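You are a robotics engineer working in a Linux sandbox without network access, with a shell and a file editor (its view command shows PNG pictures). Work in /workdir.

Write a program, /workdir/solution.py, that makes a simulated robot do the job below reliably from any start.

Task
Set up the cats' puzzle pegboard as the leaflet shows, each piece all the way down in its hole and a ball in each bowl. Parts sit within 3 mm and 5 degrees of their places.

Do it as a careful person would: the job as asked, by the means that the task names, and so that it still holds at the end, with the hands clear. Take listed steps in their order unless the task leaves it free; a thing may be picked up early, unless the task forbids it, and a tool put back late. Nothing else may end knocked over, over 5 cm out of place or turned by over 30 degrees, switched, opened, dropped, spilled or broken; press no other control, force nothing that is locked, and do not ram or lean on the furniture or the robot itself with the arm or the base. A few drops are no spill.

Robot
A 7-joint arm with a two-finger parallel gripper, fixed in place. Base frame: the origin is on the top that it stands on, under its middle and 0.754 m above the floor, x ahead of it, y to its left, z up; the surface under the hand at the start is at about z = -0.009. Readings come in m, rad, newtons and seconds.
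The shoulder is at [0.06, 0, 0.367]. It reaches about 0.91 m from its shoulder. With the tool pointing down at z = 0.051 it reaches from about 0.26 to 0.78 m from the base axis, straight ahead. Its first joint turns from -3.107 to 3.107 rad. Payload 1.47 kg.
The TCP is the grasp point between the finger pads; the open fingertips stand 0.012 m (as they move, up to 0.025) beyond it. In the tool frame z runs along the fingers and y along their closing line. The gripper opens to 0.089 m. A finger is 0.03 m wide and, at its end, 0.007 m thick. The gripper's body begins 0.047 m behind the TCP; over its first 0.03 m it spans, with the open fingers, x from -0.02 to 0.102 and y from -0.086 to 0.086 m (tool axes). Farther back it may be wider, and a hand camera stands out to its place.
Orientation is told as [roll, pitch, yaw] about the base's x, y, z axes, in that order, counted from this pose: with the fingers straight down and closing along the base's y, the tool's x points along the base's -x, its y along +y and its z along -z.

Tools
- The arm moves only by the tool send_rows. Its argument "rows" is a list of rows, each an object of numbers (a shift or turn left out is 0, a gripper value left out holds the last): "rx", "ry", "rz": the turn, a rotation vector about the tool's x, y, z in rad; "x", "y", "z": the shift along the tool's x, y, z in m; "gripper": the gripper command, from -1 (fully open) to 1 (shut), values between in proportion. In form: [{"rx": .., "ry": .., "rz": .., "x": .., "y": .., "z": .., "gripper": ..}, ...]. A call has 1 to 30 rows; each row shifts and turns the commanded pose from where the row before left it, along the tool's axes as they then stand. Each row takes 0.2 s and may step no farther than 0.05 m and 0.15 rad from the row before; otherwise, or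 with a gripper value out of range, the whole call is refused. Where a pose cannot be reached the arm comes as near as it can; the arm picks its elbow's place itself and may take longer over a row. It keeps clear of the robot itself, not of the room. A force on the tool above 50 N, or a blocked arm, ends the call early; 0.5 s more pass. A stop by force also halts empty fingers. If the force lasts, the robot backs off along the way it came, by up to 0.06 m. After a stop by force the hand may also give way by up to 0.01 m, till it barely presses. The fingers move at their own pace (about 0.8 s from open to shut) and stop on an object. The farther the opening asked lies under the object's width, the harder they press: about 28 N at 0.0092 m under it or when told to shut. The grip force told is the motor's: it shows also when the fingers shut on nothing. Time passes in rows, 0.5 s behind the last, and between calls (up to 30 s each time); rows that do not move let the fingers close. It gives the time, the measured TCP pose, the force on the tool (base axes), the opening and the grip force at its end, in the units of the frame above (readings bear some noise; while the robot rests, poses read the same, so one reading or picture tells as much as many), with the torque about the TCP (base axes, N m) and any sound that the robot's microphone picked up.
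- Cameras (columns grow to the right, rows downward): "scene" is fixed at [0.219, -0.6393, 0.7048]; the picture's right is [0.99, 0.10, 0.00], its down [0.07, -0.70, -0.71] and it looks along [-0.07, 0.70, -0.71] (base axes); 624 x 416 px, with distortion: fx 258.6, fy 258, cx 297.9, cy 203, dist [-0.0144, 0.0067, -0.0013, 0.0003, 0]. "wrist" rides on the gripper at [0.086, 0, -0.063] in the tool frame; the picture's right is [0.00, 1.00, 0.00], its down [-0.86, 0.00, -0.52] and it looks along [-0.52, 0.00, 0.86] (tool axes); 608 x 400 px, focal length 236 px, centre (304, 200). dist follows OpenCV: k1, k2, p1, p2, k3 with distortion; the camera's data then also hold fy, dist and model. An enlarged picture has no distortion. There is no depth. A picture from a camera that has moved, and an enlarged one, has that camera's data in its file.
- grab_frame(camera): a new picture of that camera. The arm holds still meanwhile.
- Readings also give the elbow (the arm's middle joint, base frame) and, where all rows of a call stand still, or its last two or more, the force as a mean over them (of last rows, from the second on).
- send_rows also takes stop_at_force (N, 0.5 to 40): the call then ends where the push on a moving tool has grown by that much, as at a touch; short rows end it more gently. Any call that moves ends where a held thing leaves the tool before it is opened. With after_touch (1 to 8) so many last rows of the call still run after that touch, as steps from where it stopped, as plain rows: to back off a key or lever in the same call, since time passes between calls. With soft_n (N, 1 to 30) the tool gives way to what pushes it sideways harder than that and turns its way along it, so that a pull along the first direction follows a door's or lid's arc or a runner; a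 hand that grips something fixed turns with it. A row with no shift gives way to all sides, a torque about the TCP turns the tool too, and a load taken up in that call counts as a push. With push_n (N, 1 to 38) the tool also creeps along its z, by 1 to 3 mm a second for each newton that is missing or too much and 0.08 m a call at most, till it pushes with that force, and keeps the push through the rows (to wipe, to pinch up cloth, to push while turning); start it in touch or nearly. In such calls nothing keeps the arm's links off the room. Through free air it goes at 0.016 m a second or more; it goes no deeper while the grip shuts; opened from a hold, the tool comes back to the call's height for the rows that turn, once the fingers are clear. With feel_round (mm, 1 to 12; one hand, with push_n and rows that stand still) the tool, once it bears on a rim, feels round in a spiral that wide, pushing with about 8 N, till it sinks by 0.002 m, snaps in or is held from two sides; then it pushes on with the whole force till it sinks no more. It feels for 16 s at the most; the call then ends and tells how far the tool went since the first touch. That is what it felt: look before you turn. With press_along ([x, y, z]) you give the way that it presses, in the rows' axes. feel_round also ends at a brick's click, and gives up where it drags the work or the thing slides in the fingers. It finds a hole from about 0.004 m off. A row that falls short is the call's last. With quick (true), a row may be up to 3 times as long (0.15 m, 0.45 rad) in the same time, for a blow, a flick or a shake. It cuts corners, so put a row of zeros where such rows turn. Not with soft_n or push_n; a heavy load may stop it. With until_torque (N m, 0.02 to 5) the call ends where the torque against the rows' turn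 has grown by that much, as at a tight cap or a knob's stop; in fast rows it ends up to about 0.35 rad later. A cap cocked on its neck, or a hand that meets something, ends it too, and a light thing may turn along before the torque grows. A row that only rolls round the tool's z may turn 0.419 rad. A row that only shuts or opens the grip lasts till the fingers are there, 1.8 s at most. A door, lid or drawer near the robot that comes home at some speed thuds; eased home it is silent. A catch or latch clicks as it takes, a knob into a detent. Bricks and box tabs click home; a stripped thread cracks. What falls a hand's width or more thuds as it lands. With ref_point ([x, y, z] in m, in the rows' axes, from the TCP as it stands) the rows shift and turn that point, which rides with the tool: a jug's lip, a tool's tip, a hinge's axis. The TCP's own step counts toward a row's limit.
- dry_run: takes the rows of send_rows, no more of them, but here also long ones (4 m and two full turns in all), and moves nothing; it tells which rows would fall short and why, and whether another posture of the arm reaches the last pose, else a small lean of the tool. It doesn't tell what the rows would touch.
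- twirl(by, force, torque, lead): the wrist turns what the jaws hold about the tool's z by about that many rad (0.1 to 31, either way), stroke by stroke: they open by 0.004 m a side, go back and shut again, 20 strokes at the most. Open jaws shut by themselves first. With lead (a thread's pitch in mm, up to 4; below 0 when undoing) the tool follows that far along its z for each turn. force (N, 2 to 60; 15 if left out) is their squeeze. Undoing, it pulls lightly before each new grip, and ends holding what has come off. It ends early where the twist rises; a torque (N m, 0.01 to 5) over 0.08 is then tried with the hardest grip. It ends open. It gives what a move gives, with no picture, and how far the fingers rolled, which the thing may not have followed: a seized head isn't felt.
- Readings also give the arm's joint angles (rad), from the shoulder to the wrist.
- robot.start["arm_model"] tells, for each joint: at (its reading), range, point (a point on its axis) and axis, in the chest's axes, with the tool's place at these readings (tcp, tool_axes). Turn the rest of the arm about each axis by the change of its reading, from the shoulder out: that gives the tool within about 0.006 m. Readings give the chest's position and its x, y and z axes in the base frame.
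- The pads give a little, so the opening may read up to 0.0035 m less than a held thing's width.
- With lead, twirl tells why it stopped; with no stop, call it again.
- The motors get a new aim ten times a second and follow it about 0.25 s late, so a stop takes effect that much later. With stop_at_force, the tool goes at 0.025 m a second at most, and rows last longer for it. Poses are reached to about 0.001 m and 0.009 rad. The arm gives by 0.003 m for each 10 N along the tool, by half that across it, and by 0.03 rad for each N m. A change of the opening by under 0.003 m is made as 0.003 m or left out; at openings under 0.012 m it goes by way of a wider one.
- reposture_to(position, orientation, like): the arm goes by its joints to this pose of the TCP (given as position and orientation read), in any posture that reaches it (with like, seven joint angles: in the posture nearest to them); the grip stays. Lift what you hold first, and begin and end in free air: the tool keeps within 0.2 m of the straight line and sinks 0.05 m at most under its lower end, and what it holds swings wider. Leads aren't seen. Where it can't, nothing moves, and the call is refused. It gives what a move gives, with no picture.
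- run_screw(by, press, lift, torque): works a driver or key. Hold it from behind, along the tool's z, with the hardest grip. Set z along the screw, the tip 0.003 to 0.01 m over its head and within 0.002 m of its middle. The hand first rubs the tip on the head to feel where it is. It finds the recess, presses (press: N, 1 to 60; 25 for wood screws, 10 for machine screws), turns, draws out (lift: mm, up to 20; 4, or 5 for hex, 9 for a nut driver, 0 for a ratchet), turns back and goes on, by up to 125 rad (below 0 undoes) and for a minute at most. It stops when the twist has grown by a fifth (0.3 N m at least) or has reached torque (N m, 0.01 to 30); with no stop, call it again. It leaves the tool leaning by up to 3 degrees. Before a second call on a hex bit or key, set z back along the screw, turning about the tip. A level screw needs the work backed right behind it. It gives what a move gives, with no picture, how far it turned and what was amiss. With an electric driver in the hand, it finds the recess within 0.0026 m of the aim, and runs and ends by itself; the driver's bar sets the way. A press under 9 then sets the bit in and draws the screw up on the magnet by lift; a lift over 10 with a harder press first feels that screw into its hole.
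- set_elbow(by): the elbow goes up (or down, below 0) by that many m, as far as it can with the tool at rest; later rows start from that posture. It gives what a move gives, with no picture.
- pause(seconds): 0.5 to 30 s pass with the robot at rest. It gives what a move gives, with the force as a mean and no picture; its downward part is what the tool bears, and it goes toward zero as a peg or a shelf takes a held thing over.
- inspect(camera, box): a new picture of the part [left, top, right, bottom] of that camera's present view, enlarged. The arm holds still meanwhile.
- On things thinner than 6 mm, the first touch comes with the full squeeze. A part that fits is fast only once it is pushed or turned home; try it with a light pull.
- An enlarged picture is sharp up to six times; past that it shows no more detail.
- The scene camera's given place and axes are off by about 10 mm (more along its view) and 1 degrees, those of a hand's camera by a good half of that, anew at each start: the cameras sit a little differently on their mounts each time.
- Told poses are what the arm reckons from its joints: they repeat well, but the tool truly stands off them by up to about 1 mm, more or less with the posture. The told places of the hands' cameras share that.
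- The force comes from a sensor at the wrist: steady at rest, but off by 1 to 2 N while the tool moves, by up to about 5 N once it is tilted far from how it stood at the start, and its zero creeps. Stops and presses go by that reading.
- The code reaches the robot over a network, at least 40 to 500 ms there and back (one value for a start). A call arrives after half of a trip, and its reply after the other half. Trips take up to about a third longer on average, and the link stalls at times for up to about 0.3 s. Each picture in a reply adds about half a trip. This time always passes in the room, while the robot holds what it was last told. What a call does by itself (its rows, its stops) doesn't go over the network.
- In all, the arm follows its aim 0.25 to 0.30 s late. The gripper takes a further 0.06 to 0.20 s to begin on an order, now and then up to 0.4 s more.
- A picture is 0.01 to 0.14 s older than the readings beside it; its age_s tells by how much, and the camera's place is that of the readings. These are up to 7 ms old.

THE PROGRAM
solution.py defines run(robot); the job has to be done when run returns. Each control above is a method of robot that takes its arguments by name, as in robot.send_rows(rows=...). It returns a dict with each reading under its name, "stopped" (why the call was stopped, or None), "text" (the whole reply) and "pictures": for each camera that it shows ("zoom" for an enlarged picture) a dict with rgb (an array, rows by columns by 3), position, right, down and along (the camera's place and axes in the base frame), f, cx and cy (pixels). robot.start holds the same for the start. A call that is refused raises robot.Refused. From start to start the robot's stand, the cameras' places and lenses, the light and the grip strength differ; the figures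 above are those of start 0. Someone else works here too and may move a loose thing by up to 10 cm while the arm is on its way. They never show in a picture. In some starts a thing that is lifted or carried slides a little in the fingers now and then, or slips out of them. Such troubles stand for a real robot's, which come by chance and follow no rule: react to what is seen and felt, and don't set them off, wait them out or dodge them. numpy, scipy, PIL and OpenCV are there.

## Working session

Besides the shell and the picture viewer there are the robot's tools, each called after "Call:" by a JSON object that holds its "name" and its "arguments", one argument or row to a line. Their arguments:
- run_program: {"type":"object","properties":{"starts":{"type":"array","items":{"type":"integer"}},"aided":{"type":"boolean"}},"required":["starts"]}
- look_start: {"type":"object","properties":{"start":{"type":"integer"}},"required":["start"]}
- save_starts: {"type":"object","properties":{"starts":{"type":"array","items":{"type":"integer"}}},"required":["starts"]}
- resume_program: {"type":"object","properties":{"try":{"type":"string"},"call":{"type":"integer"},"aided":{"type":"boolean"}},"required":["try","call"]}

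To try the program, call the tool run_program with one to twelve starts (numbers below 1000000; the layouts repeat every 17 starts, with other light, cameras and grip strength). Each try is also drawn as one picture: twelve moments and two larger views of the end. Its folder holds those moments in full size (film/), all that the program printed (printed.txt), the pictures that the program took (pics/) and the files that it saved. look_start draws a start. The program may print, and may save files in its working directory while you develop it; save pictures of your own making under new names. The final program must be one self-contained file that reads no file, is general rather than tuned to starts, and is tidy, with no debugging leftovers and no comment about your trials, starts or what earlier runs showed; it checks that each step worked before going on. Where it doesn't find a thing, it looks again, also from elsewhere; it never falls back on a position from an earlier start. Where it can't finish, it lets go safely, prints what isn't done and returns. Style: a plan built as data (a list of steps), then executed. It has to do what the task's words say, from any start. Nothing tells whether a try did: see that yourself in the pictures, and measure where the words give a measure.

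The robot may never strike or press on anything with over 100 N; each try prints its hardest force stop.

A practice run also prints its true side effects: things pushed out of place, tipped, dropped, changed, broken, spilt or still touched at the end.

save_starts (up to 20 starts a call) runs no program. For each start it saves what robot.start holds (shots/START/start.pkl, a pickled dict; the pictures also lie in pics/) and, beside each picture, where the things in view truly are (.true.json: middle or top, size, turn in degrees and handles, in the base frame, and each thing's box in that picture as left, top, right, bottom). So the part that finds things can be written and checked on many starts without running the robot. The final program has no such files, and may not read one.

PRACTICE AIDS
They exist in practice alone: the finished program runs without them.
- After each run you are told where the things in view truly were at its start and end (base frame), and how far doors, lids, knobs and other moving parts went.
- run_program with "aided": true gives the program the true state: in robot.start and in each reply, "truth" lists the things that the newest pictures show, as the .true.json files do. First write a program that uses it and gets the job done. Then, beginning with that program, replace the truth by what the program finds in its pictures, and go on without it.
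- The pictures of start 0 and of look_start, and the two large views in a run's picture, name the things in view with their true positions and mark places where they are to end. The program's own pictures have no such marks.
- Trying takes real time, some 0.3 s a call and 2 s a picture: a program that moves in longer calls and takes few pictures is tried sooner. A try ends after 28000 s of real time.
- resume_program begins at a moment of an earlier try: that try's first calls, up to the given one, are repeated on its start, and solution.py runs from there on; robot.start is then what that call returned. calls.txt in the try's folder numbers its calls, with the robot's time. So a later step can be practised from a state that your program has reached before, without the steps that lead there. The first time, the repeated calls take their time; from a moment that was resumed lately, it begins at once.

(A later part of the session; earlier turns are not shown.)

```bash
cd /workdir && cat src/60_job.py
```

```text
# ---------------------------------------------------------------- looking around

SURE = 0.7


def slanting(target, spin, slant):
    """A line of sight that comes down on a point at a slant, from beyond it if the spin is zero."""
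    return turn((bearing_of(target) + spin) * Z) @ turn(slant * Y) @ -Z


class Lookout:
    """Moves the hand through free air and keeps the world up to date from its camera."""

    def __init__(self, robot):
        self.robot = robot
        self.arm = Arm(robot)
        self.world = self.white = self.plan_view = None
        self.correction = np.zeros(6)
        self.stock = Counter()
        self.last_seen = []
        self.search_slants = itertools.cycle([0 * X, 0.4 * X, -0.4 * Y, -0.4 * X])

    def view(self):
        picture = self.robot.grab_frame(camera="wrist")["pictures"]["wrist"]
        return View(picture, self.correction, self.arm.pose, self.arm.gap, self.white)

    def zoom(self, view, pixels, border=25):
        """An enlarged picture of the part of the present view that holds these pixels."""
        size = np.array(view.shape[::-1])
        low, high = np.clip((pixels.min(axis=0) - border, pixels.max(axis=0) + border), 0, size)
        extent = size * max(((high - low) / size).max(), 0.2)
        corner = np.clip((low + high - extent) / 2, 0, size - extent)
        reply = self.robot.inspect(camera="wrist", box=np.r_[corner, corner + extent].round().astype(int).tolist())
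        return View(reply["pictures"]["zoom"], self.correction, self.arm.pose, self.arm.gap, self.white)

    def travel(self, pose, load=()):
        """Takes the hand, with the piece that it may hold, to a pose by a free way; tells whether it got there."""
        points = np.vstack([self.arm.hand]
                           + [apply(inverse(self.arm.pose) @ piece.pose, piece.kind.points) for piece in load])
        for way in itertools.islice(routes(self.world, self.arm.goal, pose, points, load), 4):
            if self.arm.can_follow(way):
                return self.arm.follow(way, *(LADEN_PACE if load else ()))
        return False

    def rise(self, bearing):
        """Brings the hand high above the table, with the elbow up and the wrist untwisted."""
        heading, radius, height = polar(self.arm.goal)[:3]
        shift = turn(heading * Z) @ (np.clip(radius, 0.3, 0.5) - radius, 0, max(0.40 - height, 0))
        self.arm.follow([shifted(self.arm.goal, shift)])
        return self.arm.pose[2, 3] > 0.34 and any(self.arm.unwind(from_polar(bearing, r, 0.38)) for r in (0.33, 0.40, 0.47))

    def look(self, target, distance, direction=-Z, spin=0.0):
        """A picture of a point from about this distance and direction, or None where the arm gets none."""
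        for count, pose in enumerate(itertools.islice(viewpoints(self.world, target, distance, direction, spin), 12)):
            if count == 5 or count == 0 and self.arm.is_wound_up:
                self.rise(bearing_of(target))
            if self.travel(pose):
                self.arm.open_to(FULL_OPENING)
                return self.view()
        dbg("no view", target, distance)  #DBG
        return None

    def locate_board(self):
        """Finds the board with the hand camera, beginning where the scene camera shows it."""
        hint, _ = find_board(View(self.robot.start["pictures"]["scene"]), ROUGH_LEVEL)
        targets = [from_polar(bearing, radius, ROUGH_LEVEL) for radius in (0.3, 0.5) for bearing in (0, -0.8, 0.8, -1.6, 1.6)]
        for target in targets if hint is None else [hint] + targets:
            self.world = World(frame(target[:3, 3]))
            self.rise(bearing_of(target[:3, 3]))
            for spin in (0.0, 0.7, -0.7):
                view = self.look(self.world.board[:3, 3], 0.38, spin=spin)
                board, holes = (None, 0) if view is None else find_board(view, ROUGH_LEVEL)
                if board is None:
                    break
                self.world.board = board
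                if holes > len(HOLES) - ROWS:
                    self.white = board_colour(view, board) / CREAM
                    return
        raise Setback("the pegboard was not found")

    def read_leaflet(self):
        """Looks round the board for the leaflet; gives the places that its plan view shows."""
        for side, (slant, spin) in itertools.product((0, 1.6, -1.6, np.pi), ((0.75, 0), (0.6, 0.8), (0.6, -0.8), (1.0, 0.3))):
            outward = self.world.board[:3, :3] @ turn(side * Z) @ Y
            view = self.look(self.world.board[:3, 3] + 0.27 * outward + 0.06 * Z, 0.42, unit(slant * outward - Z), spin)
            for pixel in [] if view is None else printed_spots(view, self.world.board):
                near = self.zoom(view, pixel[None], (110, 72))
                for rough in largest_drawings(near)[:2]:
                    close = self.zoom(view, view.project(near.on_level(rough, self.world.mat)), 17)
                    for corners in board_drawings(close):
                        places = read_drawing(close, corners)
                        if places:
                            self.plan_view = close, corners
                            self.world.leaflet = drawing_pose(close, corners, self.correction)
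                            dbg("leaflet", len(places), round(sum(norm(p.pose - 1) * (i + 1) for i, p in enumerate(places)), 3))  #DBG
                            self.stock = Counter(place.kind for place in places)
                            return places
        raise Setback("the leaflet could not be read")

    def survey(self):
        """Calibrates the hand camera on the board's holes, and notes the pieces and the collars in which they stand."""
        world = self.world
        views = []
        for distance, spin, slant in ((0.26, -0.8, 0.3), (0.24, -1.9, 0.45), (0.2, -1.5, 0),
                                      (0.2, 0, 0.45), (0.2, 1.5, 0), (0.24, 1.9, 0.45)):
            view = self.look(world.board[:3, 3], distance, slanting(world.board[:3, 3], spin, slant), spin)
            if view is not None:
                views.append(view)
                world.board, self.correction = calibrate(views, world.board, self.correction)
        if len(views) < 3:
            raise Setback("the pegboard could not be seen from enough sides")
        beside = [view for side in (-1, 1) if (view := self.look(apply(world.board, 0.27 * side * X), 0.28))]
        world.board, self.correction = calibrate(views + beside, world.board, self.correction)
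        world.leaflet = drawing_pose(*self.plan_view, self.correction)
        for view in beside:
            self.take_in(view)
        self.search()
        world.collars = [Piece(COLLAR, piece.pose @ frame(x * X)) for piece in world.pieces for x in piece.kind.pegs
                         if piece.is_upright and abs(piece.pose[2, 3] - world.mat) < MM]

    def missing(self):
        return self.stock - Counter(piece.kind for piece in self.world.pieces)

    def forget(self, piece):
        dbg("forget", piece.kind.name, piece.middle.round(3))  #DBG
        self.world.pieces.remove(piece)
        self.last_seen.append(piece.middle * (1, 1, 0) + self.world.mat * Z)

    def take_in(self, view):
        """Forgets the pieces that a picture shows to be gone, and notes the missing ones that stand on the mat."""
        world = self.world
        for piece in list(world.pieces):
            if unit(view.pose[:3, 3] - piece.middle)[2] > 0.6:
                coloured, shown = cover(view, piece.kind, piece.pose, world.without(piece).solids())
                if shown > 0.7 and coloured < 0.3:
                    self.forget(piece)
        for kind in sorted(self.missing().elements(), key=KINDS.index):
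            evidence, patches = unexplained(view, kind, world)
            poses = (standing_piece(view, kind, world, evidence, pixel) for pixel in patches[:5])
            for pose in itertools.islice((pose for pose in poses if pose is not None), 1):
                world.pieces.append(Piece(kind, pose))
                if world.collars: dbg("found", kind.name, False, versus_truth(kind, pose))  #DBG

    def close_up(self, view, kind, point):
        return self.zoom(view, view.project(point[None]), 1.7 * kind.size * view.scale_at(point))

    def leads(self, view):
        """Close pictures of whatever may be a missing piece, with its likely poses and its kind, the best first."""
        leads = []
        for kind in self.missing():
            for pixel in unexplained(view, kind, self.world)[1][:4]:
                close = self.close_up(view, kind, view.on_level(pixel, self.world.mat + 0.03)[0])
                if fits := likely_poses(close, kind, self.world):
                    leads.append((close, fits, kind))
        return sorted(leads, key=lambda lead: -score_of(lead[1][0]))

    def follow_up(self, close, fits, kind):
        """Looks at a lead from three more sides, and notes the piece if at least two pictures agree on it."""
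        closes, middle = [close], apply(fits[0][1], kind.middle)
        for spin in (-1.7, 0, 1.7):
            if view := self.look(middle, 0.2, slanting(middle, spin, 0.55), spin):
                closes.append(self.close_up(view, kind, middle))
                fits = fits + likely_poses(closes[-1], kind, self.world)
        qualities, pose = max((joint_fit(closes, kind, pose, self.world) for _, pose in fits), key=lambda fit: sum(fit[0]))
        dbg("found", kind.name, np.round(qualities, 2), versus_truth(kind, pose))  #DBG
        if min(qualities[:2]) > SURE:
            self.world.pieces.append(Piece(kind, self.world.at_rest(kind, pose, middle + Z)))

    def search(self):
        """Looks where a piece was last seen, over the board and all round it, until none is missing."""
        near = apply(self.world.board, [(0.27, 0, 0), (0, 0, 0), (-0.27, 0, 0)])
        far = apply(self.world.board, box((0.42, 0, -0.42), (-0.24, 0.14), [0]))
        start = self.last_seen[-1] if self.last_seen else self.arm.pose[:3, 3]
        spots = self.last_seen + [spot for ring in (near, far) for spot in sorted(ring, key=lambda spot: norm(spot - start))]
        self.last_seen = []
        direction = turn(next(self.search_slants)) @ -Z if self.missing() else None
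        for spot in spots:
            if self.missing() and (view := self.look(spot, 0.26, direction)):
                self.take_in(view)
                for close, fits, kind in self.leads(view):
                    if self.missing()[kind] and self.world.is_vacant(apply(fits[0][1], kind.middle), kind):
                        self.follow_up(close, fits, kind)

    def review(self):
        """Looks over the whole board. If it has been moved, so have the pieces on it."""
        world = self.world
        if view := self.look(world.board[:3, 3], 0.3):
            board = board_anew(view, world.board)
            if board is not world.board: dbg("board moved", ((board - world.board)[:3, 3] / MM).round(1), round(apart(board, world.board)[1], 3))  #DBG
            for piece in filter(world.is_on_board, world.pieces):
                piece.pose = board @ inverse(world.board) @ piece.pose
            world.board = board
            self.take_in(view)

    def measure(self, piece):
        """Refits a resting piece in a close picture, or forgets it if it is not there; gives the wide picture."""
        view = self.view()
        close = self.zoom(view, view.project(apply(piece.pose, piece.kind.corners)))
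        world = self.world.without(piece)
        pose = refit([close], piece.kind, piece.pose, world)
        sure = quality(close, piece.kind, pose, world.solids())
        pose = world.at_rest(piece.kind, pose, close.pose[:3, 3])
        dbg("measure", piece.kind.name, round(sure, 2), ((pose - piece.pose)[:3, 3] / MM).round(1), round(apart(pose, piece.pose)[1], 3), "h", round(LAST[0] / MM, 1), versus_truth(piece.kind, pose))  #DBG
        if sure > SURE:
            piece.pose = pose
        else:
            self.forget(piece)
        self.take_in(view)
        return view


# ---------------------------------------------------------------- handling the pieces

POISE = 0.003


class Handler:
    """Takes a piece to a seat. While it holds one, `held` is the piece's pose in the tool frame."""

    def __init__(self, lookout):
        self.lookout, self.arm = lookout, lookout.arm
        self.piece = self.width = self.held = None
        self.failed = []

    @property
    def world(self):
        return self.lookout.world

    @property
    def grasp(self):
        return Grasp(inverse(self.held), self.width, 0)

    @property
    def is_holding(self):
        return self.piece is not None and self.arm.gap > max(self.width - 0.009, 0.003)

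    def choose(self, kind, moves):
        """The first of a planner's moves that the arm confirms it can make, or None.

        At first it avoids what has failed before, and wants room to spare towards the robot's body.
        The second round starts afresh from an easy posture.
        """
        for patience, avoided, spare in ((4, self.failed, 0.005), (60, [], 0)):
            if patience > 4 or self.arm.is_wound_up:
                self.lookout.rise(bearing_of(self.world.board[:3, 3]))
            planner = Planner(self.world, kind, avoided)
            for transfer in itertools.islice(moves(planner), patience):
                pick, drop = transfer.pick, transfer.drop
                there = next(routes(self.world, self.arm.goal, pick.above, hand_points(round(pick.opening / MM))), None)
                across = carrying_way(self.world, transfer)
                ending = [shifted(drop.tool, -spare * outward_of(drop.tool)), drop.above]
                if there and across and self.arm.can_follow(there + [pick.tool] + across + ending, drop.opening):
                    dbg("transfer", kind.name, "cost", np.round([transfer.grasp.cost, pick.cost, drop.cost], 2), "pick", polar(pick.tool).round(2), "drop", polar(drop.tool).round(2))  #DBG
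                    return transfer
                dbg("refused", there is None, across is None, polar(pick.tool).round(2), polar(drop.tool).round(3))  #DBG
                planner.refuse(drop if there and self.arm.can_follow(there + [pick.tool], pick.opening) else pick)
        return None

    def pick(self, transfer):
        """Looks at the piece once more, feels its way down around it and grips it."""
        piece, stand, expected = transfer.piece, transfer.pick, transfer.piece.pose
        self.arm.open_to(min(self.arm.gap, stand.opening))
        if not self.lookout.travel(stand.above):
            raise Setback("the hand did not get above it")
        self.arm.open_to(stand.opening)
        self.lookout.measure(piece)
        distance, angle = apart(piece.pose, expected)
        if piece not in self.world.pieces or distance > 0.005 or angle > 0.1:
            raise Setback("it is not where it was seen")
        tool = piece.pose @ inverse(expected) @ stand.tool
        if not self.arm.follow([shifted(stand.above, (tool - stand.tool)[:3, 3]), tool], step=0.005, stop_at_force=7):
            self.arm.follow([stand.above], step=0.008)
            raise Setback("the fingers met something on their way to it")
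        self.arm.settle(tool)
        self.arm.grip(transfer.grasp.width - 0.012)
        dbg("gripped", self.arm.gap, round(transfer.grasp.width, 4), self.arm.reading["finger_force"], self.arm.force, (apply(inverse(self.arm.pose), tool[:3, 3]) / MM).round(1))  #DBG
        off = inverse(self.arm.pose) @ tool
        self.piece, self.width = piece, transfer.grasp.width
        self.held = frame(off[:3, 3] * (1, 0, 1), turn(turn_vector(off[:3, :3]) * Y)) @ inverse(transfer.grasp.tool)
        self.check_hold()

    def lift(self, stand):
        lifted = shifted(self.arm.goal, (stand.hover - stand.tool)[:3, 3])
        if not any(self.move([lifted], step=0.004, stop_at_force=15) for _ in range(3)):
            raise Setback("it does not come free")

    def check_hold(self):
        self.piece.pose = self.arm.pose @ self.held
        if not self.is_holding:
            raise Setback("it is not in the fingers")

    def move(self, poses, **options):
        """Moves with the piece; tells whether the last pose was reached."""
        reached = self.arm.follow(poses, **options)
        self.check_hold()
        return reached

    def sight(self, seat):
        """Measures the piece in the fingers and the holes around it; gives the seat as seen from here."""
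        kind, expected = self.piece.kind, self.piece.pose
        view = self.lookout.view()
        close = self.lookout.zoom(view, view.project(apply(expected, kind.corners)))
        pose = held_piece(close, kind, expected, self.world.without(self.piece).solids())
        self.held = inverse(self.arm.pose) @ pose
        self.check_hold()
        on_board = inverse(self.world.board) @ seat
        return board_as_seen(view, self.world.board) @ on_board if BOARD.distance(on_board[None, :3, 3]) < 0.06 else seat

    def aim(self, seat):
        """The tool pose that puts the held piece on its seat with the least turning."""
        kind, now = self.piece.kind, self.piece.pose
        if kind.is_long:
            rotation = min(alike_poses(kind, seat), key=lambda pose: apart(pose, now)[1])[:3, :3]
        else:
            rotation = turn(turn_between(now[:3, 2], seat[:3, 2]) * bool(kind.pegs)) @ now[:3, :3]
        tool = release_pose(kind, frame(seat[:3, 3], rotation), self.grasp) @ self.grasp.tool
        if tool[2, 2] > -np.cos(MOST_LEAN + 0.1) or self.world.room(tool, self.arm.hand, [self.piece]) < 0:
            raise Setback("it has slid too far in the fingers")
        return tool

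    def is_in(self, seat):
        """Whether the peg is so far down its hole that the piece drops home when it is let go."""
        x, y, height = (self.piece.pose - seat)[:3, 3]
        short = release_pose(self.piece.kind, frame(), self.grasp)[2, 3]
        dbg("   at", np.round([x, y, height, short], 4) / MM, self.arm.force)  #DBG
        return height < np.clip(short + 0.002, 0.005, 0.009) and np.hypot(x, y) < 0.008 and self.piece.pose[2, 2] > 0.995

    def press(self, tool, up=Z):
        """Goes down to just below the level of a tool pose, or until it touches."""
        depth = (self.arm.pose - tool)[:3, 3] @ up + MM
        self.move([shifted(self.arm.goal, -depth * up)], step=0.0015, stop_at_force=5)

    def work_in(self, seat, seen, scope):
        """Feels round for the hole and rights a piece that has entered it at a lean; gives the seat as seen last."""
        for _ in range(2):
            if not self.is_in(seen):
                self.arm.feel_down(scope)
                self.check_hold()
                seen = self.sight(seat)
            tilt, pivot = turn_between(self.piece.pose[:3, 2], Z), frame(apply(self.piece.pose, 0.003 * Z))
            if norm(tilt) < 0.06 or pivot[2, 3] > seen[2, 3] + PEG_LENGTH + MM:
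                break
            self.arm.turn_in(pivot @ frame(rotation=turn(tilt)) @ inverse(pivot) @ self.arm.goal)
            self.check_hold()
            dbg("turned in", round(norm(tilt), 3))  #DBG
        return seen

    def insert(self, seat):
        """Eases the peg down, works it in where it meets the rim, and begins again if it is not seen to be in."""
        seen = self.sight(seat)
        for scope in (0.002, 0.004, 0.004):
            home, lean = self.aim(seen), entry_lean(self.piece.kind, seen)
            poised = lean @ shifted(home, (seen[2, 3] + PEG_LENGTH + POISE - (home @ self.held)[2, 3]) * Z)
            self.move([poised], step=0.005, stop_at_force=6)
            self.arm.settle(poised, self.held[:3, 3])
            self.press(lean @ home, lean[:3, 2])
            seen = self.work_in(seat, seen, scope)
            if self.is_in(seen):
                return
            self.move([shifted(poised, POISE * Z)], step=0.004, stop_at_force=12)
        raise Setback("its peg did not find the hole")

    def lay_down(self, seat):
        """Lowers a piece that goes into no hole until it rests, or as far as the fingers allow."""
        home = self.aim(self.sight(seat))
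        self.move([shifted(home, LIFT * Z)], step=0.005, stop_at_force=5)
        self.arm.settle(shifted(home, LIFT * Z))
        self.press(home)
        if apart(self.arm.pose, home)[0] > 0.006:
            raise Setback("it did not get all the way down")

    def other_drops(self, seats):
        """Seats and stands that suit the present hold: at the given seats or else in spare sockets."""
        kind = self.piece.kind
        planner = Planner(self.world, kind)
        for goal in [Piece(kind, seat) for seat in seats] + spare_sockets(self.world.without(self.piece), kind):
            for stand in itertools.islice(iter(lambda: planner.drop(goal, self.grasp, self.piece), None), 2):
                self.arm.raise_elbow()
                dbg("other drop", goal.middle.round(3), polar(stand.tool).round(2))  #DBG
                yield goal.pose, stand
                planner.refuse(stand)

    def deliver(self, transfer):
        """Takes the gripped piece to its seat or, failing that, back again or to wherever it can stand."""
        drops = itertools.chain([(transfer.seat, transfer.drop)], self.other_drops([transfer.seat, self.piece.pose]))
        self.lift(transfer.pick)
        for seat, stand in itertools.islice(drops, 8):
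            try:
                arrived = self.lookout.travel(stand.hover, [self.piece])
                self.check_hold()
                if arrived:
                    (self.insert if self.piece.kind.pegs and seat[2, 2] > 0.99 else self.lay_down)(seat)
                    self.piece.pose = seat
                    return self.let_go(stand.opening)
            except Setback as e:  #DBG
                dbg("setback", e)  #DBG
                if not self.is_holding: raise  #DBG
            except Setback:
                if not self.is_holding:
                    raise
        raise Setback("it could not be put in")

    def let_go(self, opening):
        """Opens the fingers and draws the hand away."""
        piece, self.piece = self.piece, None
        self.arm.grip(opening)
        for _ in range(4):
            above = way_out(self.world, self.arm.goal, self.arm.hand, [piece])
            if self.arm.follow([self.arm.goal @ frame(-0.07 * Z) if above is None else above], step=0.012):
                return

    def give_up(self):
        """Lowers whatever the fingers still hold until it rests, and lets go."""
        if self.is_holding:
            height = apply(self.arm.pose, self.arm.hand)[:, 2].min() - self.world.mat
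            self.arm.follow([shifted(self.arm.goal, -height * Z)], step=0.002, stop_at_force=4)
        if self.piece is not None:
            self.lookout.forget(self.piece)
            self.let_go(self.width + 0.008)

    def bring(self, transfer):
        """Makes a transfer and looks where the piece has come to rest."""
        piece = transfer.piece
        try:
            self.pick(transfer)
            self.deliver(transfer)
        except Setback:
            piece.failures += 1
            self.failed.append(transfer)
            self.give_up()
            raise
        seen = board_as_seen(self.lookout.measure(piece), self.world.board)
        if self.world.is_on_board(piece):
            measured, piece.pose = piece.pose, self.world.board @ inverse(seen) @ piece.pose
            dbg("rests", ((piece.pose - transfer.seat)[:3, 3] / MM).round(1), "board", ((measured - piece.pose)[:3, 3] / MM).round(1))  #DBG
            if apart(measured, piece.pose)[0] > 0.003:
                self.lookout.review()


# ---------------------------------------------------------------- the job

MOST_MOVES = 14


@dataclass
class Step:
    title: str
    places: list


def build_plan(places):
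    """The leaflet's steps in their order, each with the places that it fills."""
    stages = [("tunnel and ribs", (TUNNEL, RIB)), ("cones", (TALL_CONE, SHORT_CONE)),
              ("toadstool and bowls", (TOADSTOOL, BOWL)), ("balls", (BALL,))]
    return [Step(title, [place for kind in kinds for place in places if place.kind is kind]) for title, kinds in stages]


class Job:
    def __init__(self, robot):
        self.lookout = Lookout(robot)
        self.handler = Handler(self.lookout)
        self.places, self.due = [], []

    @property
    def world(self):
        return self.lookout.world

    def prepare(self):
        self.lookout.locate_board()
        self.places = self.lookout.read_leaflet()
        self.lookout.survey()

    def occupant(self, place):
        """The piece that sits in a place, or None."""
        for piece in self.world.pieces:
            off = inverse(self.world.board @ place.pose) @ piece.pose
            if piece.kind is place.kind is BALL and norm(off[:3, 3]) < 0.012:
                return piece
            if (piece.kind is place.kind and norm(off[:3, 3]) < 0.0025 and piece.is_upright
                    and (not piece.kind.is_long or abs(off[0, 0]) > 0.998)):
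                return piece
        return None

    def unfilled(self, places):
        return [place for place in places if not self.occupant(place)]

    def transfers(self, place):
        """Transfers (or None) that fill a place, lead towards that, or take a piece out of the way. Strays go first."""
        seat, placed = self.world.board @ place.pose, [self.occupant(other) for other in self.due]
        loose = [piece for piece in self.world.pieces if piece.kind is place.kind and piece not in placed]
        strays = [piece for piece in loose if not piece.is_upright or self.world.ground_under(piece.middle) != self.world.mat]
        for pieces in filter(None, (strays, [piece for piece in loose if piece not in strays])):
            yield self.handler.choose(place.kind, lambda planner: planner.moves(pieces, seat))
            can_pick = any(map(Planner(self.world, place.kind).can_pick, pieces))
            spots = np.array([piece.middle for piece in pieces] + [seat[:3, 3]])
            for other in in_the_way(self.world, [Piece(place.kind, seat)] if can_pick else pieces):
                if not other.holds(seat[:3, 3]):
                    yield self.handler.choose(other.kind, lambda planner: planner.moves_aside(other, spots))

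    def fill(self, place):
        """Moves pieces until the right one is seen to sit in a place, or nothing more can be done for it."""
        self.handler.failed.clear()
        for _ in range(MOST_MOVES):
            self.lookout.search()
            transfer = None if self.occupant(place) else next(filter(None, self.transfers(place)), None)
            if transfer is None:
                return
            try:
                self.handler.bring(transfer)
            except Setback as setback:
                print(f"The {transfer.piece.kind.name}: {setback}.")
                self.lookout.review()

    def carry_out(self, step):
        """Fills a step's places, then looks over the board and makes good what is amiss so far."""
        self.due += step.places
        for _ in range(3):
            for place in self.unfilled(self.due):
                self.fill(place)
            self.lookout.review()
            if not self.unfilled(self.due):
                return
        raise Setback(f"the step '{step.title}' could not be finished")


def run(robot):
    job = Job(robot)
    try:
        job.prepare()
        for step in build_plan(job.places):
            job.carry_out(step)
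    except (Setback, robot.Refused) as reason:
        job.handler.give_up()
        print(f"Stopped: {reason}. Not done: {'; '.join(map(str, job.unfilled(job.places))) or 'everything'}.")
    else:
        print(f"All {len(job.places)} pieces sit where the leaflet shows them.")
```

```bash
cd /workdir && cat src/10_models.py
```

```text
"""Sets up the cats' puzzle pegboard as its leaflet shows.

The hand camera is calibrated on the board's holes and then reads the leaflet's plan view.
That gives a list of steps, each a set of places to fill. Every piece is found by its colour
and outline, measured again in the fingers, eased into its hole by touch and checked by sight.
Poses are 4 x 4 matrices in the base frame; lengths are in metres.
"""
import itertools
from collections import Counter
from dataclasses import dataclass, field, replace
from functools import cached_property, lru_cache
from operator import itemgetter

import cv2
import numpy as np
from scipy.ndimage import map_coordinates
from scipy.optimize import least_squares
from scipy.spatial import ConvexHull
from scipy.spatial.transform import Rotation

# ---------------------------------------------------------------- geometry

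MM = 0.001
X, Y, Z = np.eye(3)
norm = np.linalg.norm
score_of = itemgetter(0)


def turn(vector):
    return cv2.Rodrigues(np.array(vector, float))[0]


def turn_vector(rotation):
    return Rotation.from_matrix(rotation).as_rotvec()


def turn_between(a, b):
    """The smallest turn, as a vector, that takes the unit vector a to the unit vector b."""
    axis = np.cross(a, b)
    if norm(axis) < 1e-9:
        return np.zeros(3) if a @ b > 0 else np.pi * unit(np.cross(a, a + X + 2 * Y))
    return unit(axis) * np.arctan2(norm(axis), a @ b)


def unit(vector):
    return vector / max(norm(vector), 1e-12)


def wrap(angle):
    return (angle + np.pi) % (2 * np.pi) - np.pi


def frame(position=(0, 0, 0), rotation=np.eye(3)):
    pose = np.eye(4)
    pose[:3, :3], pose[:3, 3] = rotation, position
    return pose


def inverse(pose):
    return frame(-pose[:3, :3].T @ pose[:3, 3], pose[:3, :3].T)


def apply(pose, points):
    return (pose[:3, :3] @ np.transpose(points)).T + pose[:3, 3]


def shifted(pose, shift):
    return frame(pose[:3, 3] + shift, pose[:3, :3])


def nudged(pose, change):
    """The pose shifted and turned along its own axes by six numbers."""
    return pose @ frame(change[:3], turn(change[3:6]))


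def apart(a, b):
    """Distance and angle between two poses."""
    return norm(a[:3, 3] - b[:3, 3]), norm(turn_vector(a[:3, :3].T @ b[:3, :3]))


def box(xs, ys, zs):
    return np.array(list(itertools.product(xs, ys, zs)), float)


def box_distance(points, low, high):
    beyond = np.maximum(np.asarray(low) - points, points - np.asarray(high))
    return norm(np.maximum(beyond, 0), axis=-1) + np.minimum(beyond.max(axis=-1), 0)


def lathe(profile, x=0.0, sides=32):
    """Corners of a round convex part, from (radius, height) pairs in millimetres."""
    angles = np.arange(sides) * 2 * np.pi / sides
    return MM * np.array([(x + r * np.cos(a), r * np.sin(a), z) for r, z in profile for a in angles])


def faces(corners):
    """The planes that bound a convex part, as outward normal and offset."""
    return np.unique(ConvexHull(corners).equations.round(5), axis=0)


def pierced(planes, start, ends):
    """Which of the lines from one start to these ends pass through a convex part."""
    a, b = planes[:, :3] @ start + planes[:, 3], ends @ planes[:, :3].T + planes[:, 3]
    crossing = a / np.where(a == b, 1e-12, a - b)
    return np.where(a >= b, crossing, 0).max(axis=1, initial=0) < np.where(a < b, crossing, 1).min(axis=1, initial=1)


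def surface_points(corners, spacing):
    """Points spread over the surface of a convex part."""
    points = [corners]
    for a, b, c in corners[ConvexHull(corners).simplices]:
        n = int(max(norm(b - a), norm(c - a), norm(c - b)) / spacing) + 1
        i, j = np.nonzero(np.add.outer(np.arange(n + 1), np.arange(n + 1)) <= n)
        points.append(a + np.outer(i / n, b - a) + np.outer(j / n, c - a))
    points = np.vstack(points)
    points = points[np.argsort(-norm(points - corners.mean(axis=0), axis=1))]
    return points[np.unique(np.round(points / spacing), axis=0, return_index=True)[1]]


# ---------------------------------------------------------------- the kit

PITCH = 0.04
COLUMNS, ROWS = 8, 5
# The board's frame lies on its top, amid the holes, with y pointing away from the paw stripe.
HOLES = PITCH * box(np.arange(COLUMNS) - 3.5, np.arange(ROWS) - 2, [0])
BOARD_LOW, BOARD_HIGH = np.array([-0.17, -0.124, -0.016]), np.array([0.17, 0.11, 0.0])
MAT_LOW, MAT_HIGH = np.array([-0.41, -0.13, -0.024]), np.array([0.41, 0.21, -0.016])
STRIPE_Y = -0.111
ROUGH_LEVEL = 0.018
PEG_LENGTH = 0.012
BALL_RADIUS, BALL_IN_BOWL = 0.015, 0.031
PEG = [(4, 0), (5, 1), (5, 12)]
# The leaflet's frame is that of the board in its plan view.
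PRINT_SCALE = 0.399
LEAFLET_LOW, LEAFLET_HIGH = (-0.345, -0.08, -0.3), (0.093, 0.243, 0.002)


@dataclass(frozen=True)
class Colour:
    """A range of hue (degrees) and saturation, in a picture that is balanced on the cream board.

    Where the colour is deeper than wood, its range of hue lies higher by the drift.
    """
    hue: float
    tolerance: float
    palest: float
    deepest: float = 1.1
    drift: float = 0.0


CREAM = np.array([1.0, 0.97, 0.895])
ORANGE, YELLOW, RED = Colour(20, 6.5, 0.42, drift=5.5), Colour(49, 11.5, 0.52), Colour(3, 10, 0.5)
GREEN, TEAL, BLUE = Colour(106, 32, 0.24), Colour(170, 28, 0.22), Colour(220, 20, 0.18)
PURPLE, PINK = Colour(275, 25, 0.25), Colour(348, 21, 0.15, 0.56)


class Kind:
    """A sort of piece, made of convex parts. Its frame has z up and lies level with the peg's foot.

    The waist is the straight band that the fingers take: its width, lowest and highest level.
    The creases are its sharp edges, as lines through points.
    """

    def __init__(self, name, colour, painted, pegs=(0.0,), waist=None, unpainted=(), creases=()):
        self.name, self.colour, self.pegs, self.waist, self.creases = name, colour, pegs, waist, creases
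        self.is_long = len(pegs) > 1
        self.painted = list(painted)
        self.parts = self.painted + list(unpainted)
        self.corners = np.vstack(self.parts)
        self.low, self.high = self.corners.min(axis=0), self.corners.max(axis=0)
        self.middle = (self.low + self.high) / 2
        self.size = norm(self.corners - self.middle, axis=1).max()
        self.planes = [faces(part) for part in self.parts]

    @cached_property
    def points(self):
        points = np.vstack([surface_points(part, 0.005) for part in self.parts])
        return points[np.unique(np.round(points / 0.004), axis=0, return_index=True)[1]]

    @cached_property
    def core(self):
        """Points well inside the painted parts."""
        return np.vstack([0.7 * surface_points(part, 0.008) + 0.3 * part.mean(axis=0) for part in self.painted])

    @cached_property
    def rests(self):
        """The different poses in which the piece can lie on level ground."""
        volumes = [ConvexHull(part).volume for part in self.parts]
        weight = np.average([part.mean(axis=0) for part in self.parts], axis=0, weights=volumes)
        hull, rests = faces(self.corners), []
        for plane in hull[np.argsort(-hull @ np.r_[weight, 1])]:
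            down = plane[:3]
            stable = (hull @ np.r_[weight - (plane @ np.r_[weight, 1]) * down, 1]).max() < 0.0003
            if stable and all(abs(down[2] + rest[2, 2]) > 0.15 for rest in rests):
                rests.append(frame(-plane[3] * Z, turn(turn_between(unit(down), -Z))))
        return rests

    @cached_property
    def attitudes(self):
        """Poses near which the piece may be found: standing, lying or leaning on something."""
        if not self.pegs:
            return [frame(BALL_RADIUS * Z), frame(BALL_IN_BOWL * Z)]
        leans = [turn(tilt * X) for tilt in (0.7, 1.15, 2.0, 2.5)
                 if all(abs(np.arccos(np.clip(rest[2, 2], -1, 1)) - tilt) > 0.25 for rest in self.rests)]
        return [frame(-PEG_LENGTH / 2 * Z)] + self.rests + [frame(-min(self.corners @ lean[2]) * Z, lean) for lean in leans]

    def distance(self, points):
        """Least distance from points in the piece's frame to the piece; exact only close by."""
        rough = box_distance(points, self.low, self.high)
        near = points[rough < 0.012]
        if not len(near):
            return rough.min(initial=1.0)
        return min((near @ planes[:, :3].T + planes[:, 3]).max(axis=1).min() for planes in self.planes)


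def long_kind(name, colour, sections):
    """A piece on two pegs, given by its four-cornered cross-sections in millimetres."""
    sections = MM * np.array(sections)
    parts = [np.vstack(pair) for pair in zip(sections, sections[1:])] + [lathe(PEG, x, 16) for x in (-40, 40)]
    creases = [*sections.transpose(1, 0, 2), *sections[[0, -1]][:, [0, 1, 3, 2, 0]]]
    return Kind(name, colour, parts, pegs=(-PITCH, PITCH), creases=creases)


def rib_wave(x):
    return 0.004 * np.sin(2 * np.pi * x / PITCH)


def ring(radius, height):
    return lathe([(radius, height)] * 2)[:33]


TUNNEL = long_kind("arched tunnel", ORANGE, [
    [(a * np.cos(t), y, 12 + b * np.sin(t)) for a, b in ((46, 48), (34, 43)) for y in (-20, 20)]
    for t in np.linspace(0, np.pi, 17)])
RIB = long_kind("wavy rib", BLUE, [
    box([0.994 * x], rib_wave(x * MM) / MM + np.array([-5.8, 5.8]), (12, 39.6)) for x in range(-50, 51, 5)])
TALL_CONE, SHORT_CONE = (
    Kind(name, colour, [lathe([(10.9, 12), (10.9, 28), (7.55, top - 4), (5, top)]), lathe(PEG)],
         waist=(0.022, 0.012, 0.029), creases=[ring(5, top)])
    for name, colour, top in (("tall cone", GREEN, 68), ("short cone", YELLOW, 44)))
TOADSTOOL = Kind("toadstool peg", RED, [lathe([(19.75, 38), (19.75, 50), (14.8, 56), (6, 60)])],
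                 waist=(0.040, 0.038, 0.050), unpainted=[lathe([(10, 12), (10, 38)]), lathe(PEG)])
BOWL = Kind("paw bowl", TEAL, [lathe([(18, 15.5), (27, 30.5), (27, 45.4), (26.5, 46)]), lathe([(18, 12), (18, 15.5)]), lathe(PEG)],
            waist=(0.054, 0.030, 0.046), creases=[ring(24, 45.5)])
BALL = Kind("rattle ball", PINK, [lathe([(15 * np.sin(t), 15 * np.cos(t)) for t in np.linspace(0.1, np.pi - 0.1, 15)])],
            pegs=())
KINDS = (TUNNEL, RIB, TALL_CONE, SHORT_CONE, TOADSTOOL, BOWL, BALL)
COLLAR = Kind("collar", None, [lathe([(11, 0), (11, 12)], sides=16)])
BOARD = Kind("pegboard", None, [box(*zip(BOARD_LOW, BOARD_HIGH))])


@dataclass(eq=False)
class Piece:
    kind: Kind
    pose: np.ndarray
    failures: int = 0

    @property
    def middle(self):
        return apply(self.pose, self.kind.middle)

    @property
    def is_upright(self):
        return self.pose[2, 2] > 0.998

    def holds(self, point):
        return self.kind is BOWL and norm(apply(self.pose, BALL_IN_BOWL * Z) - point) < BALL_RADIUS


# ---------------------------------------------------------------- the robot's build

SHOULDER = np.array([0.06, 0.0, 0.367])
UPPER_ARM, FOREARM, WRIST_TO_TCP = np.array([0.0525, 0.293]), np.array([-0.0775, 0.3425]), (0.076, 0.2468)
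PLATE_LOW, PLATE_HIGH = (-0.145, -0.125, 0.07), (0.137, 0.215, 0.102)
POINTING_DOWN = np.diag([-1.0, 1.0, -1.0])
CAMERA_OUTWARD = np.diag([1.0, -1.0, -1.0])
CAMERA_MOUNT = frame((0.087, 0.0, -0.063), turn(-0.543 * Y) @ turn(np.pi / 2 * Z))
FULL_OPENING = 0.0888
PAD_HALF_WIDTH, PAD_LENGTH = 0.015, 0.036


def bearing_of(point):
    return np.arctan2(point[1], point[0] - SHOULDER[0])


def outward_of(pose):
    return turn(bearing_of(pose[:3, 3]) * Z) @ X


def fingertip(gap):
    """How far the fingertips stand beyond the TCP at this opening."""
    return np.sqrt(0.055 ** 2 - (gap / 2 - 0.009) ** 2) - 0.030


def finger_parts(gap):
    """Convex parts of both fingers in the tool frame; the two pads come first."""
    h, t = gap / 2, fingertip(gap)
    swing = np.arcsin((h - 0.009) / 0.055) + 0.466
    knuckle = (0.035 + 0.058 * np.sin(swing), -0.091 + 0.058 * np.cos(swing))
    outlines = [
        (0.0155, [(h, t), (h + 0.007, t), (h + 0.007, t - 0.042), (h, t - 0.042)]),
        (0.010, [(h + 0.007, t - 0.008), (h + 0.013, t - 0.008), (h + 0.013, t - 0.042), (h + 0.007, t - 0.042)]),
        (0.015, [(h + 0.004, t - 0.042), (h + 0.017, t - 0.039), (h + 0.034, t - 0.057), (0.035, -0.06), (0.016, -0.06)]),
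        (0.008, [(h + 0.026, t - 0.054), knuckle, (0.05, -0.1), (0.035, -0.06)])]
    return [np.array([(x, side * y, z) for x in (-half, half) for y, z in outline])
            for half, outline in outlines for side in (-1, 1)]


@lru_cache(maxsize=None)
def finger_faces(gap_mm):
    return [faces(part) for part in finger_parts(gap_mm * MM)]


@lru_cache(maxsize=None)
def housing_points():
    body = np.vstack([box((-x, x), (-y, y), [z]) for x, y, z in
                      ((0.02, 0.048, -0.047), (0.027, 0.053, -0.06), (0.038, 0.052, -0.15))])
    camera = apply(CAMERA_MOUNT, box((-0.018, 0.018), (-0.017, 0.017), (-0.028, 0.004)))
    bracket = np.vstack([box([x], (-0.007, 0.007), (z - 0.008, z + 0.008)) for x, z in ((0.03, -0.125), (0.09, -0.08))])
    parts = [body, bracket, box((-0.056, -0.03), (-0.016, 0.016), (-0.125, -0.078)),
             lathe([(42, -150), (46, -280)], sides=16)]
    return np.vstack([surface_points(part, 0.012) for part in parts] + [surface_points(camera, 0.007)])


@lru_cache(maxsize=None)
def hand_points(gap_mm, pads=True):
    """Surface points of the whole hand in the tool frame."""
    fingers = finger_parts(gap_mm * MM)[0 if pads else 2:]
    return np.vstack([surface_points(part, 0.006) for part in fingers] + [housing_points()])


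def posture(tool):
    """The arm's easiest way to hold this tool pose as (strain, wrist centre, last joint), or None."""
    last = np.linspace(-2.9, 2.9, 117)
    cos, sin = np.cos(last)[:, None], np.sin(last)[:, None]
    x, y, z, tcp = tool[:3].T
    bend_axis = -sin * x - cos * y
    wrist = tcp + WRIST_TO_TCP[0] * (sin * y - cos * x) - WRIST_TO_TCP[1] * z
    span = norm(wrist - SHOULDER, axis=1)
    ahead = (wrist - SHOULDER) / span[:, None]
    a, b = norm(UPPER_ARM), norm(FOREARM)
    droop = np.arccos(np.clip((span ** 2 + b * b - a * a) / (2 * span * b), -1, 1)) - np.arctan2(*FOREARM)
    along = np.sum(ahead * bend_axis, axis=1)
    across = bend_axis - along[:, None] * ahead
    length = np.maximum(norm(across, axis=1), 1e-9)
    across /= length[:, None]
    share = -along / np.tan(droop) / length
    below = share[:, None] * across + np.sqrt(np.maximum(1 - share ** 2, 0))[:, None] * np.cross(across, ahead)
    level = np.cross(Z, ahead)
    swivel = np.arccos(np.clip(np.sum(np.cross(ahead, below) * level, axis=1) / norm(level, axis=1), -1, 1))
    forearm = np.cos(droop)[:, None] * ahead + np.sin(droop)[:, None] * below
    bend = np.arctan2(np.sum(np.cross(forearm, z) * bend_axis, axis=1), forearm @ z)
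    possible = ((span > 0.142) & (span < a + b - 0.001) & (abs(share) < 1) & (swivel < 0.9)
                & (bend > -1.45) & (bend < 2.6) & (norm((wrist - SHOULDER)[:, :2], axis=1) > 0.11))
    if not possible.any():
        return None
    strain = (0.5 * swivel ** 2 + 15 * np.maximum(span - 0.625, 0) + 15 * np.maximum(0.17 - span, 0)
              + 0.5 * np.maximum(abs(last) - 2.0, 0) + 0.02 * abs(last))
    best = np.argmin(np.where(possible, strain, np.inf))
    return strain[best], wrist[best], last[best]
```

```bash
cd /workdir && cat dev/simdrop.py; cat dev/simplan.py; cat dev/why.py; cat dev/e11.py; grep -n "def lying_tunnel_grasps" -A16 /tmp/src_021/55_grasp.py
```

```text
"""simdrop.py seed count kind-indices... : random falls, solved by the planner alone"""
import os; os.environ['OPENBLAS_NUM_THREADS']='1'
import sys,time,itertools; sys.path[:0]=['.','dev']
import solution as S, kit, numpy as np
from simplan import first
tilt=lambda p:round(float(np.degrees(np.arccos(np.clip(p[2,2],-1,1)))))
def case(seed,ks):
    rng=np.random.default_rng(seed); n=int(rng.integers(17)); w=kit.world(S,n); P=kit.places(S)
    i=rng.choice([i for i,p in enumerate(P) if S.KINDS.index(p.kind) in ks]); loose=list(w.pieces)
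    for pl in P[:i]:
        p=[p for p in loose if p.kind is pl.kind][0]; loose.remove(p); p.pose=w.board@pl.pose
    kind=P[i].kind; piece=[p for p in loose if p.kind is kind][0]; a=piece.pose[:3,3].copy(); b=(w.board@P[i].pose)[:3,3]
    while True:
        rest=kind.rests[rng.integers({0:2,1:2,2:1,3:2,4:4,5:2,6:1}[S.KINDS.index(kind)])] if kind.pegs else S.frame(.015*S.Z)
        spot=a+rng.random()*(b-a)+rng.normal(size=3)*.035; spot[2]=w.ground_under(spot)
        pose=S.frame(spot,S.turn(rng.random()*7*S.Z))@rest; pose[:2,3]+=spot[:2]-S.apply(pose,kind.middle)[:2]
        pts=S.apply(pose,kind.points)
        if w.without(piece).clearance(pts)>0 and w.height_over_ground(pts)>-.001: break
    piece.pose=pose
    return n,w,piece,P[:i]+[p for p in P[i:] if p.kind is kind]
class H:
    def choose(s,kind,moves): return first(s.w,kind,moves,S.from_polar(0,.35,.25))[0]
def solve(seed,n,w,piece,due):
    kind=piece.kind
    job=S.Job.__new__(S.Job); job.handler=job.lookout=H(); job.handler.w=job.handler.world=w; job.due=due
    out=f'{seed} L{n} {kind.name} t{tilt(piece.pose)} at {(S.apply(S.inverse(w.board),piece.middle)[:2]*1e3).round()}:'
    for place in job.unfilled(due)+due:
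      for _ in range(9):
        if job.occupant(place) or 'NONE' in out: break
        t=time.time(); tr=next(filter(None,job.transfers(place)),None)
        if tr is None: out+=f' NONE({time.time()-t:.0f}s)'; break
        tr.piece.pose=tr.seat
        what='seat' if job.occupant(place) else 'aside-'+tr.piece.kind.name[:3] if tr.piece is not piece else f'stop{tilt(tr.seat)}'
        if tr.cost>1.5 or what!='seat': out+=f' {what}({tr.cost:.1f},{180-tilt(tr.pick.tool)}/{180-tilt(tr.drop.tool)},{time.time()-t:.0f}s)'
    print('FAIL' if job.unfilled(due) else 'OK  ',out,flush=True)

if __name__=='__main__':
  for seed in eval(sys.argv[1]): solve(seed,*case(seed,list(map(int,sys.argv[2:]))))
import os; os.environ['OPENBLAS_NUM_THREADS']='1'
import sys,time,itertools; sys.path[:0]=['.','dev']
import solution as S, kit, numpy as np
def first(w,kind,moves,here):
    pl=S.Planner(w,kind); nr=0
    for tr in itertools.islice(moves(pl),60):
        there=next(S.routes(w,here,tr.pick.above,S.hand_points(round(tr.pick.opening*1e3))),None)
        if there and S.carrying_way(w,tr): return tr,nr
        pl.refuse(tr.drop if there else tr.pick); nr+=1
    return None,nr
if __name__=='__main__':
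  t=time.time(); print([len(S.grasps(k)) for k in S.KINDS],time.time()-t)
  for n in map(int,sys.argv[1:]):
    w=kit.world(S,n); loose=list(w.pieces); here=S.from_polar(0,.35,.25); out=''; T=time.time()
    for pl in kit.places(S):
        t=time.time(); seat=w.board@pl.pose
        tr,nr=first(w,pl.kind,lambda p:p.moves([p for p in loose if p.kind is pl.kind],seat),here)
        if nr: out+=f" refused{nr}"
        if tr: here=tr.drop.above
        if tr is None: out+=f' {pl.kind.name[:3]}:NONE({time.time()-t:.0f}s)'; continue
        lean=np.degrees(np.arccos(-tr.pick.tool[2,2]*.999999))
        if tr.seat is not seat: out+=' VIA'
        if tr.cost>.5: out+=f' {pl.kind.name[:3]}:{tr.grasp.cost:.1f}+{tr.pick.cost:.1f}+{tr.drop.cost:.1f}@{lean:.0f}({time.time()-t:.0f}s)'
        loose.remove(tr.piece); tr.piece.pose=seat
    print(n,f'{time.time()-T:.0f}s',out,flush=True)
"""why.py run:call:place : what stands in the way of each grasp"""
import sys; sys.path[:0]=['.','dev']
import solution as S, simcase, numpy as np
def why(w,piece,top=8):
    rows=[]; pl=S.Planner(w,piece.kind); G=S.grasps(piece.kind)
    for gi,g in enumerate(G):
        if not pl.points_down(piece,g): continue
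        for strain,tool in pl.tools(piece.pose,g):
            P=S.apply(tool,S.hand_points(round(g.width*1e3)+6))
            c=dict(ground=w.height_over_ground(P),plate=S.box_distance(P,S.PLATE_LOW,S.PLATE_HIGH).min(),leaf=S.box_distance(S.apply(S.inverse(w.leaflet),P),S.LEAFLET_LOW,S.LEAFLET_HIGH).min(),all=w.clearance(P,[piece]))
            rows.append((round(min(c.values())*1e3,1),gi,round(g.width,3),round(np.degrees(np.arccos(-tool[2,2]))),{k:round(float(v)*1e3,1) for k,v in c.items()}))
    for r in sorted(rows,key=lambda r:-r[0])[:top]: print(*r,'pick',bool(pl.pick(piece,G[r[1]],piece)))
    P=S.apply(piece.pose,piece.kind.points); print('own',w.clearance(P,[piece]),w.height_over_ground(P),'picks',[i for i,g in enumerate(G) if pl.pick(piece,g,piece)][:20],len(G))
if __name__=='__main__':
  for a in sys.argv[1:]:
    run,call,i=a.split(':'); n,w,piece,due=simcase.case(run,int(call),int(i)); print(a); why(w,piece,5)


def run(robot):
    job = Job(robot)
    job.prepare()
    rng = np.random.default_rng(int(robot.start["pictures"]["wrist"]["rgb"].sum()) + SEED)
    doomed = {kind: int(rng.integers(job.lookout.stock[kind])) for kind, p in zip(KINDS, ODDS) if rng.random() < p}
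    count, travel, arm = Counter(), job.lookout.travel, job.lookout.arm

    def clumsy(pose, load=()):
        if load:
            kind = load[0].kind
            count[kind] += 1
            if doomed.get(kind) == count[kind] - 1:
                points = np.vstack([arm.hand, apply(inverse(arm.pose) @ load[0].pose, kind.points)])
                rows = [row for row, _ in arm.rows(next(routes(job.world, arm.goal, pose, points, load)), *LADEN_PACE)]
                k = min(int(rng.integers(len(rows))), 26)
                rows[k]["gripper"] = grip_command(arm.gap + 0.012)
                gap = arm.gap
                robot.send_rows(rows=rows[:k + 3])
                arm.reading = robot.send_rows(rows=[{"x": 0.0}] * 4)
                arm.goal = arm.pose
                arm.grip(gap - 0.012)
                dbg("DROPPED", kind.name, k, len(rows))
                return False
        return travel(pose, load)

    job.lookout.travel = clumsy
    for step in build_plan(job.places):
        job.due += step.places
        for place in step.places:
            job.fill(place)
            if not job.occupant(place):
                print("FAILED", place)
        job.lookout.review()
    print("unfilled", list(map(str, job.unfilled(job.places))))


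SEED, ODDS = 2, (0.5, 0.6, 1.0, 1.0, 0.7, 0.6, 0.5)
76:def lying_tunnel_grasps():
77-    """Grasps that span the arch as far down as the fingers open, and grasps on its wall at the crown or at a leg."""
78-    for lean, y in itertools.product(np.radians([-55, -45, -35, 35, 45, 55]), (0.009, 0.014)):
79-        corner = np.array([0, -np.sign(lean) * y, 0.031])
80-        rotation = turn(lean * X) @ turn(np.pi / 2 * Z) @ CAMERA_OUTWARD
81-        yield grasp_at(frame(corner + np.sign(lean) * PAD_HALF_WIDTH * rotation[:, 0], rotation), 0.084, 3 + 20 * y)
82-    crown, leg = frame(0.0553 * Z, turn(-np.pi / 2 * Y)), frame((0.0398, 0, 0.014), turn(-0.127 * Y))
83-    for wall, width, leans in ((crown, 0.0095, [90]), (leg, 0.0127, [90, 110, 125, 135, 145])):
84-        for lean, side, flip in itertools.product(np.radians(leans), (-1, 1), (-1, 1)):
85-            rotation = turn(side * lean * X) @ turn(flip * np.pi / 2 * Z) @ CAMERA_OUTWARD
86-            yield grasp_at(wall @ frame((0, side * 0.004, PAD_HALF_WIDTH * (1 - np.sin(lean))), rotation), width, 3)
87-
88-
89-def ball_grasps():
90-    for aside, depth, cost in ((0, 8, 0), (5, 6, 0.4), (-5, 6, 0.4), (9, 4, 1.0), (-9, 4, 1.0)):
91-        yield grasp_at(frame((aside * MM, 0, -depth * MM), CAMERA_OUTWARD), 2 * BALL_RADIUS, cost)
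92-
```

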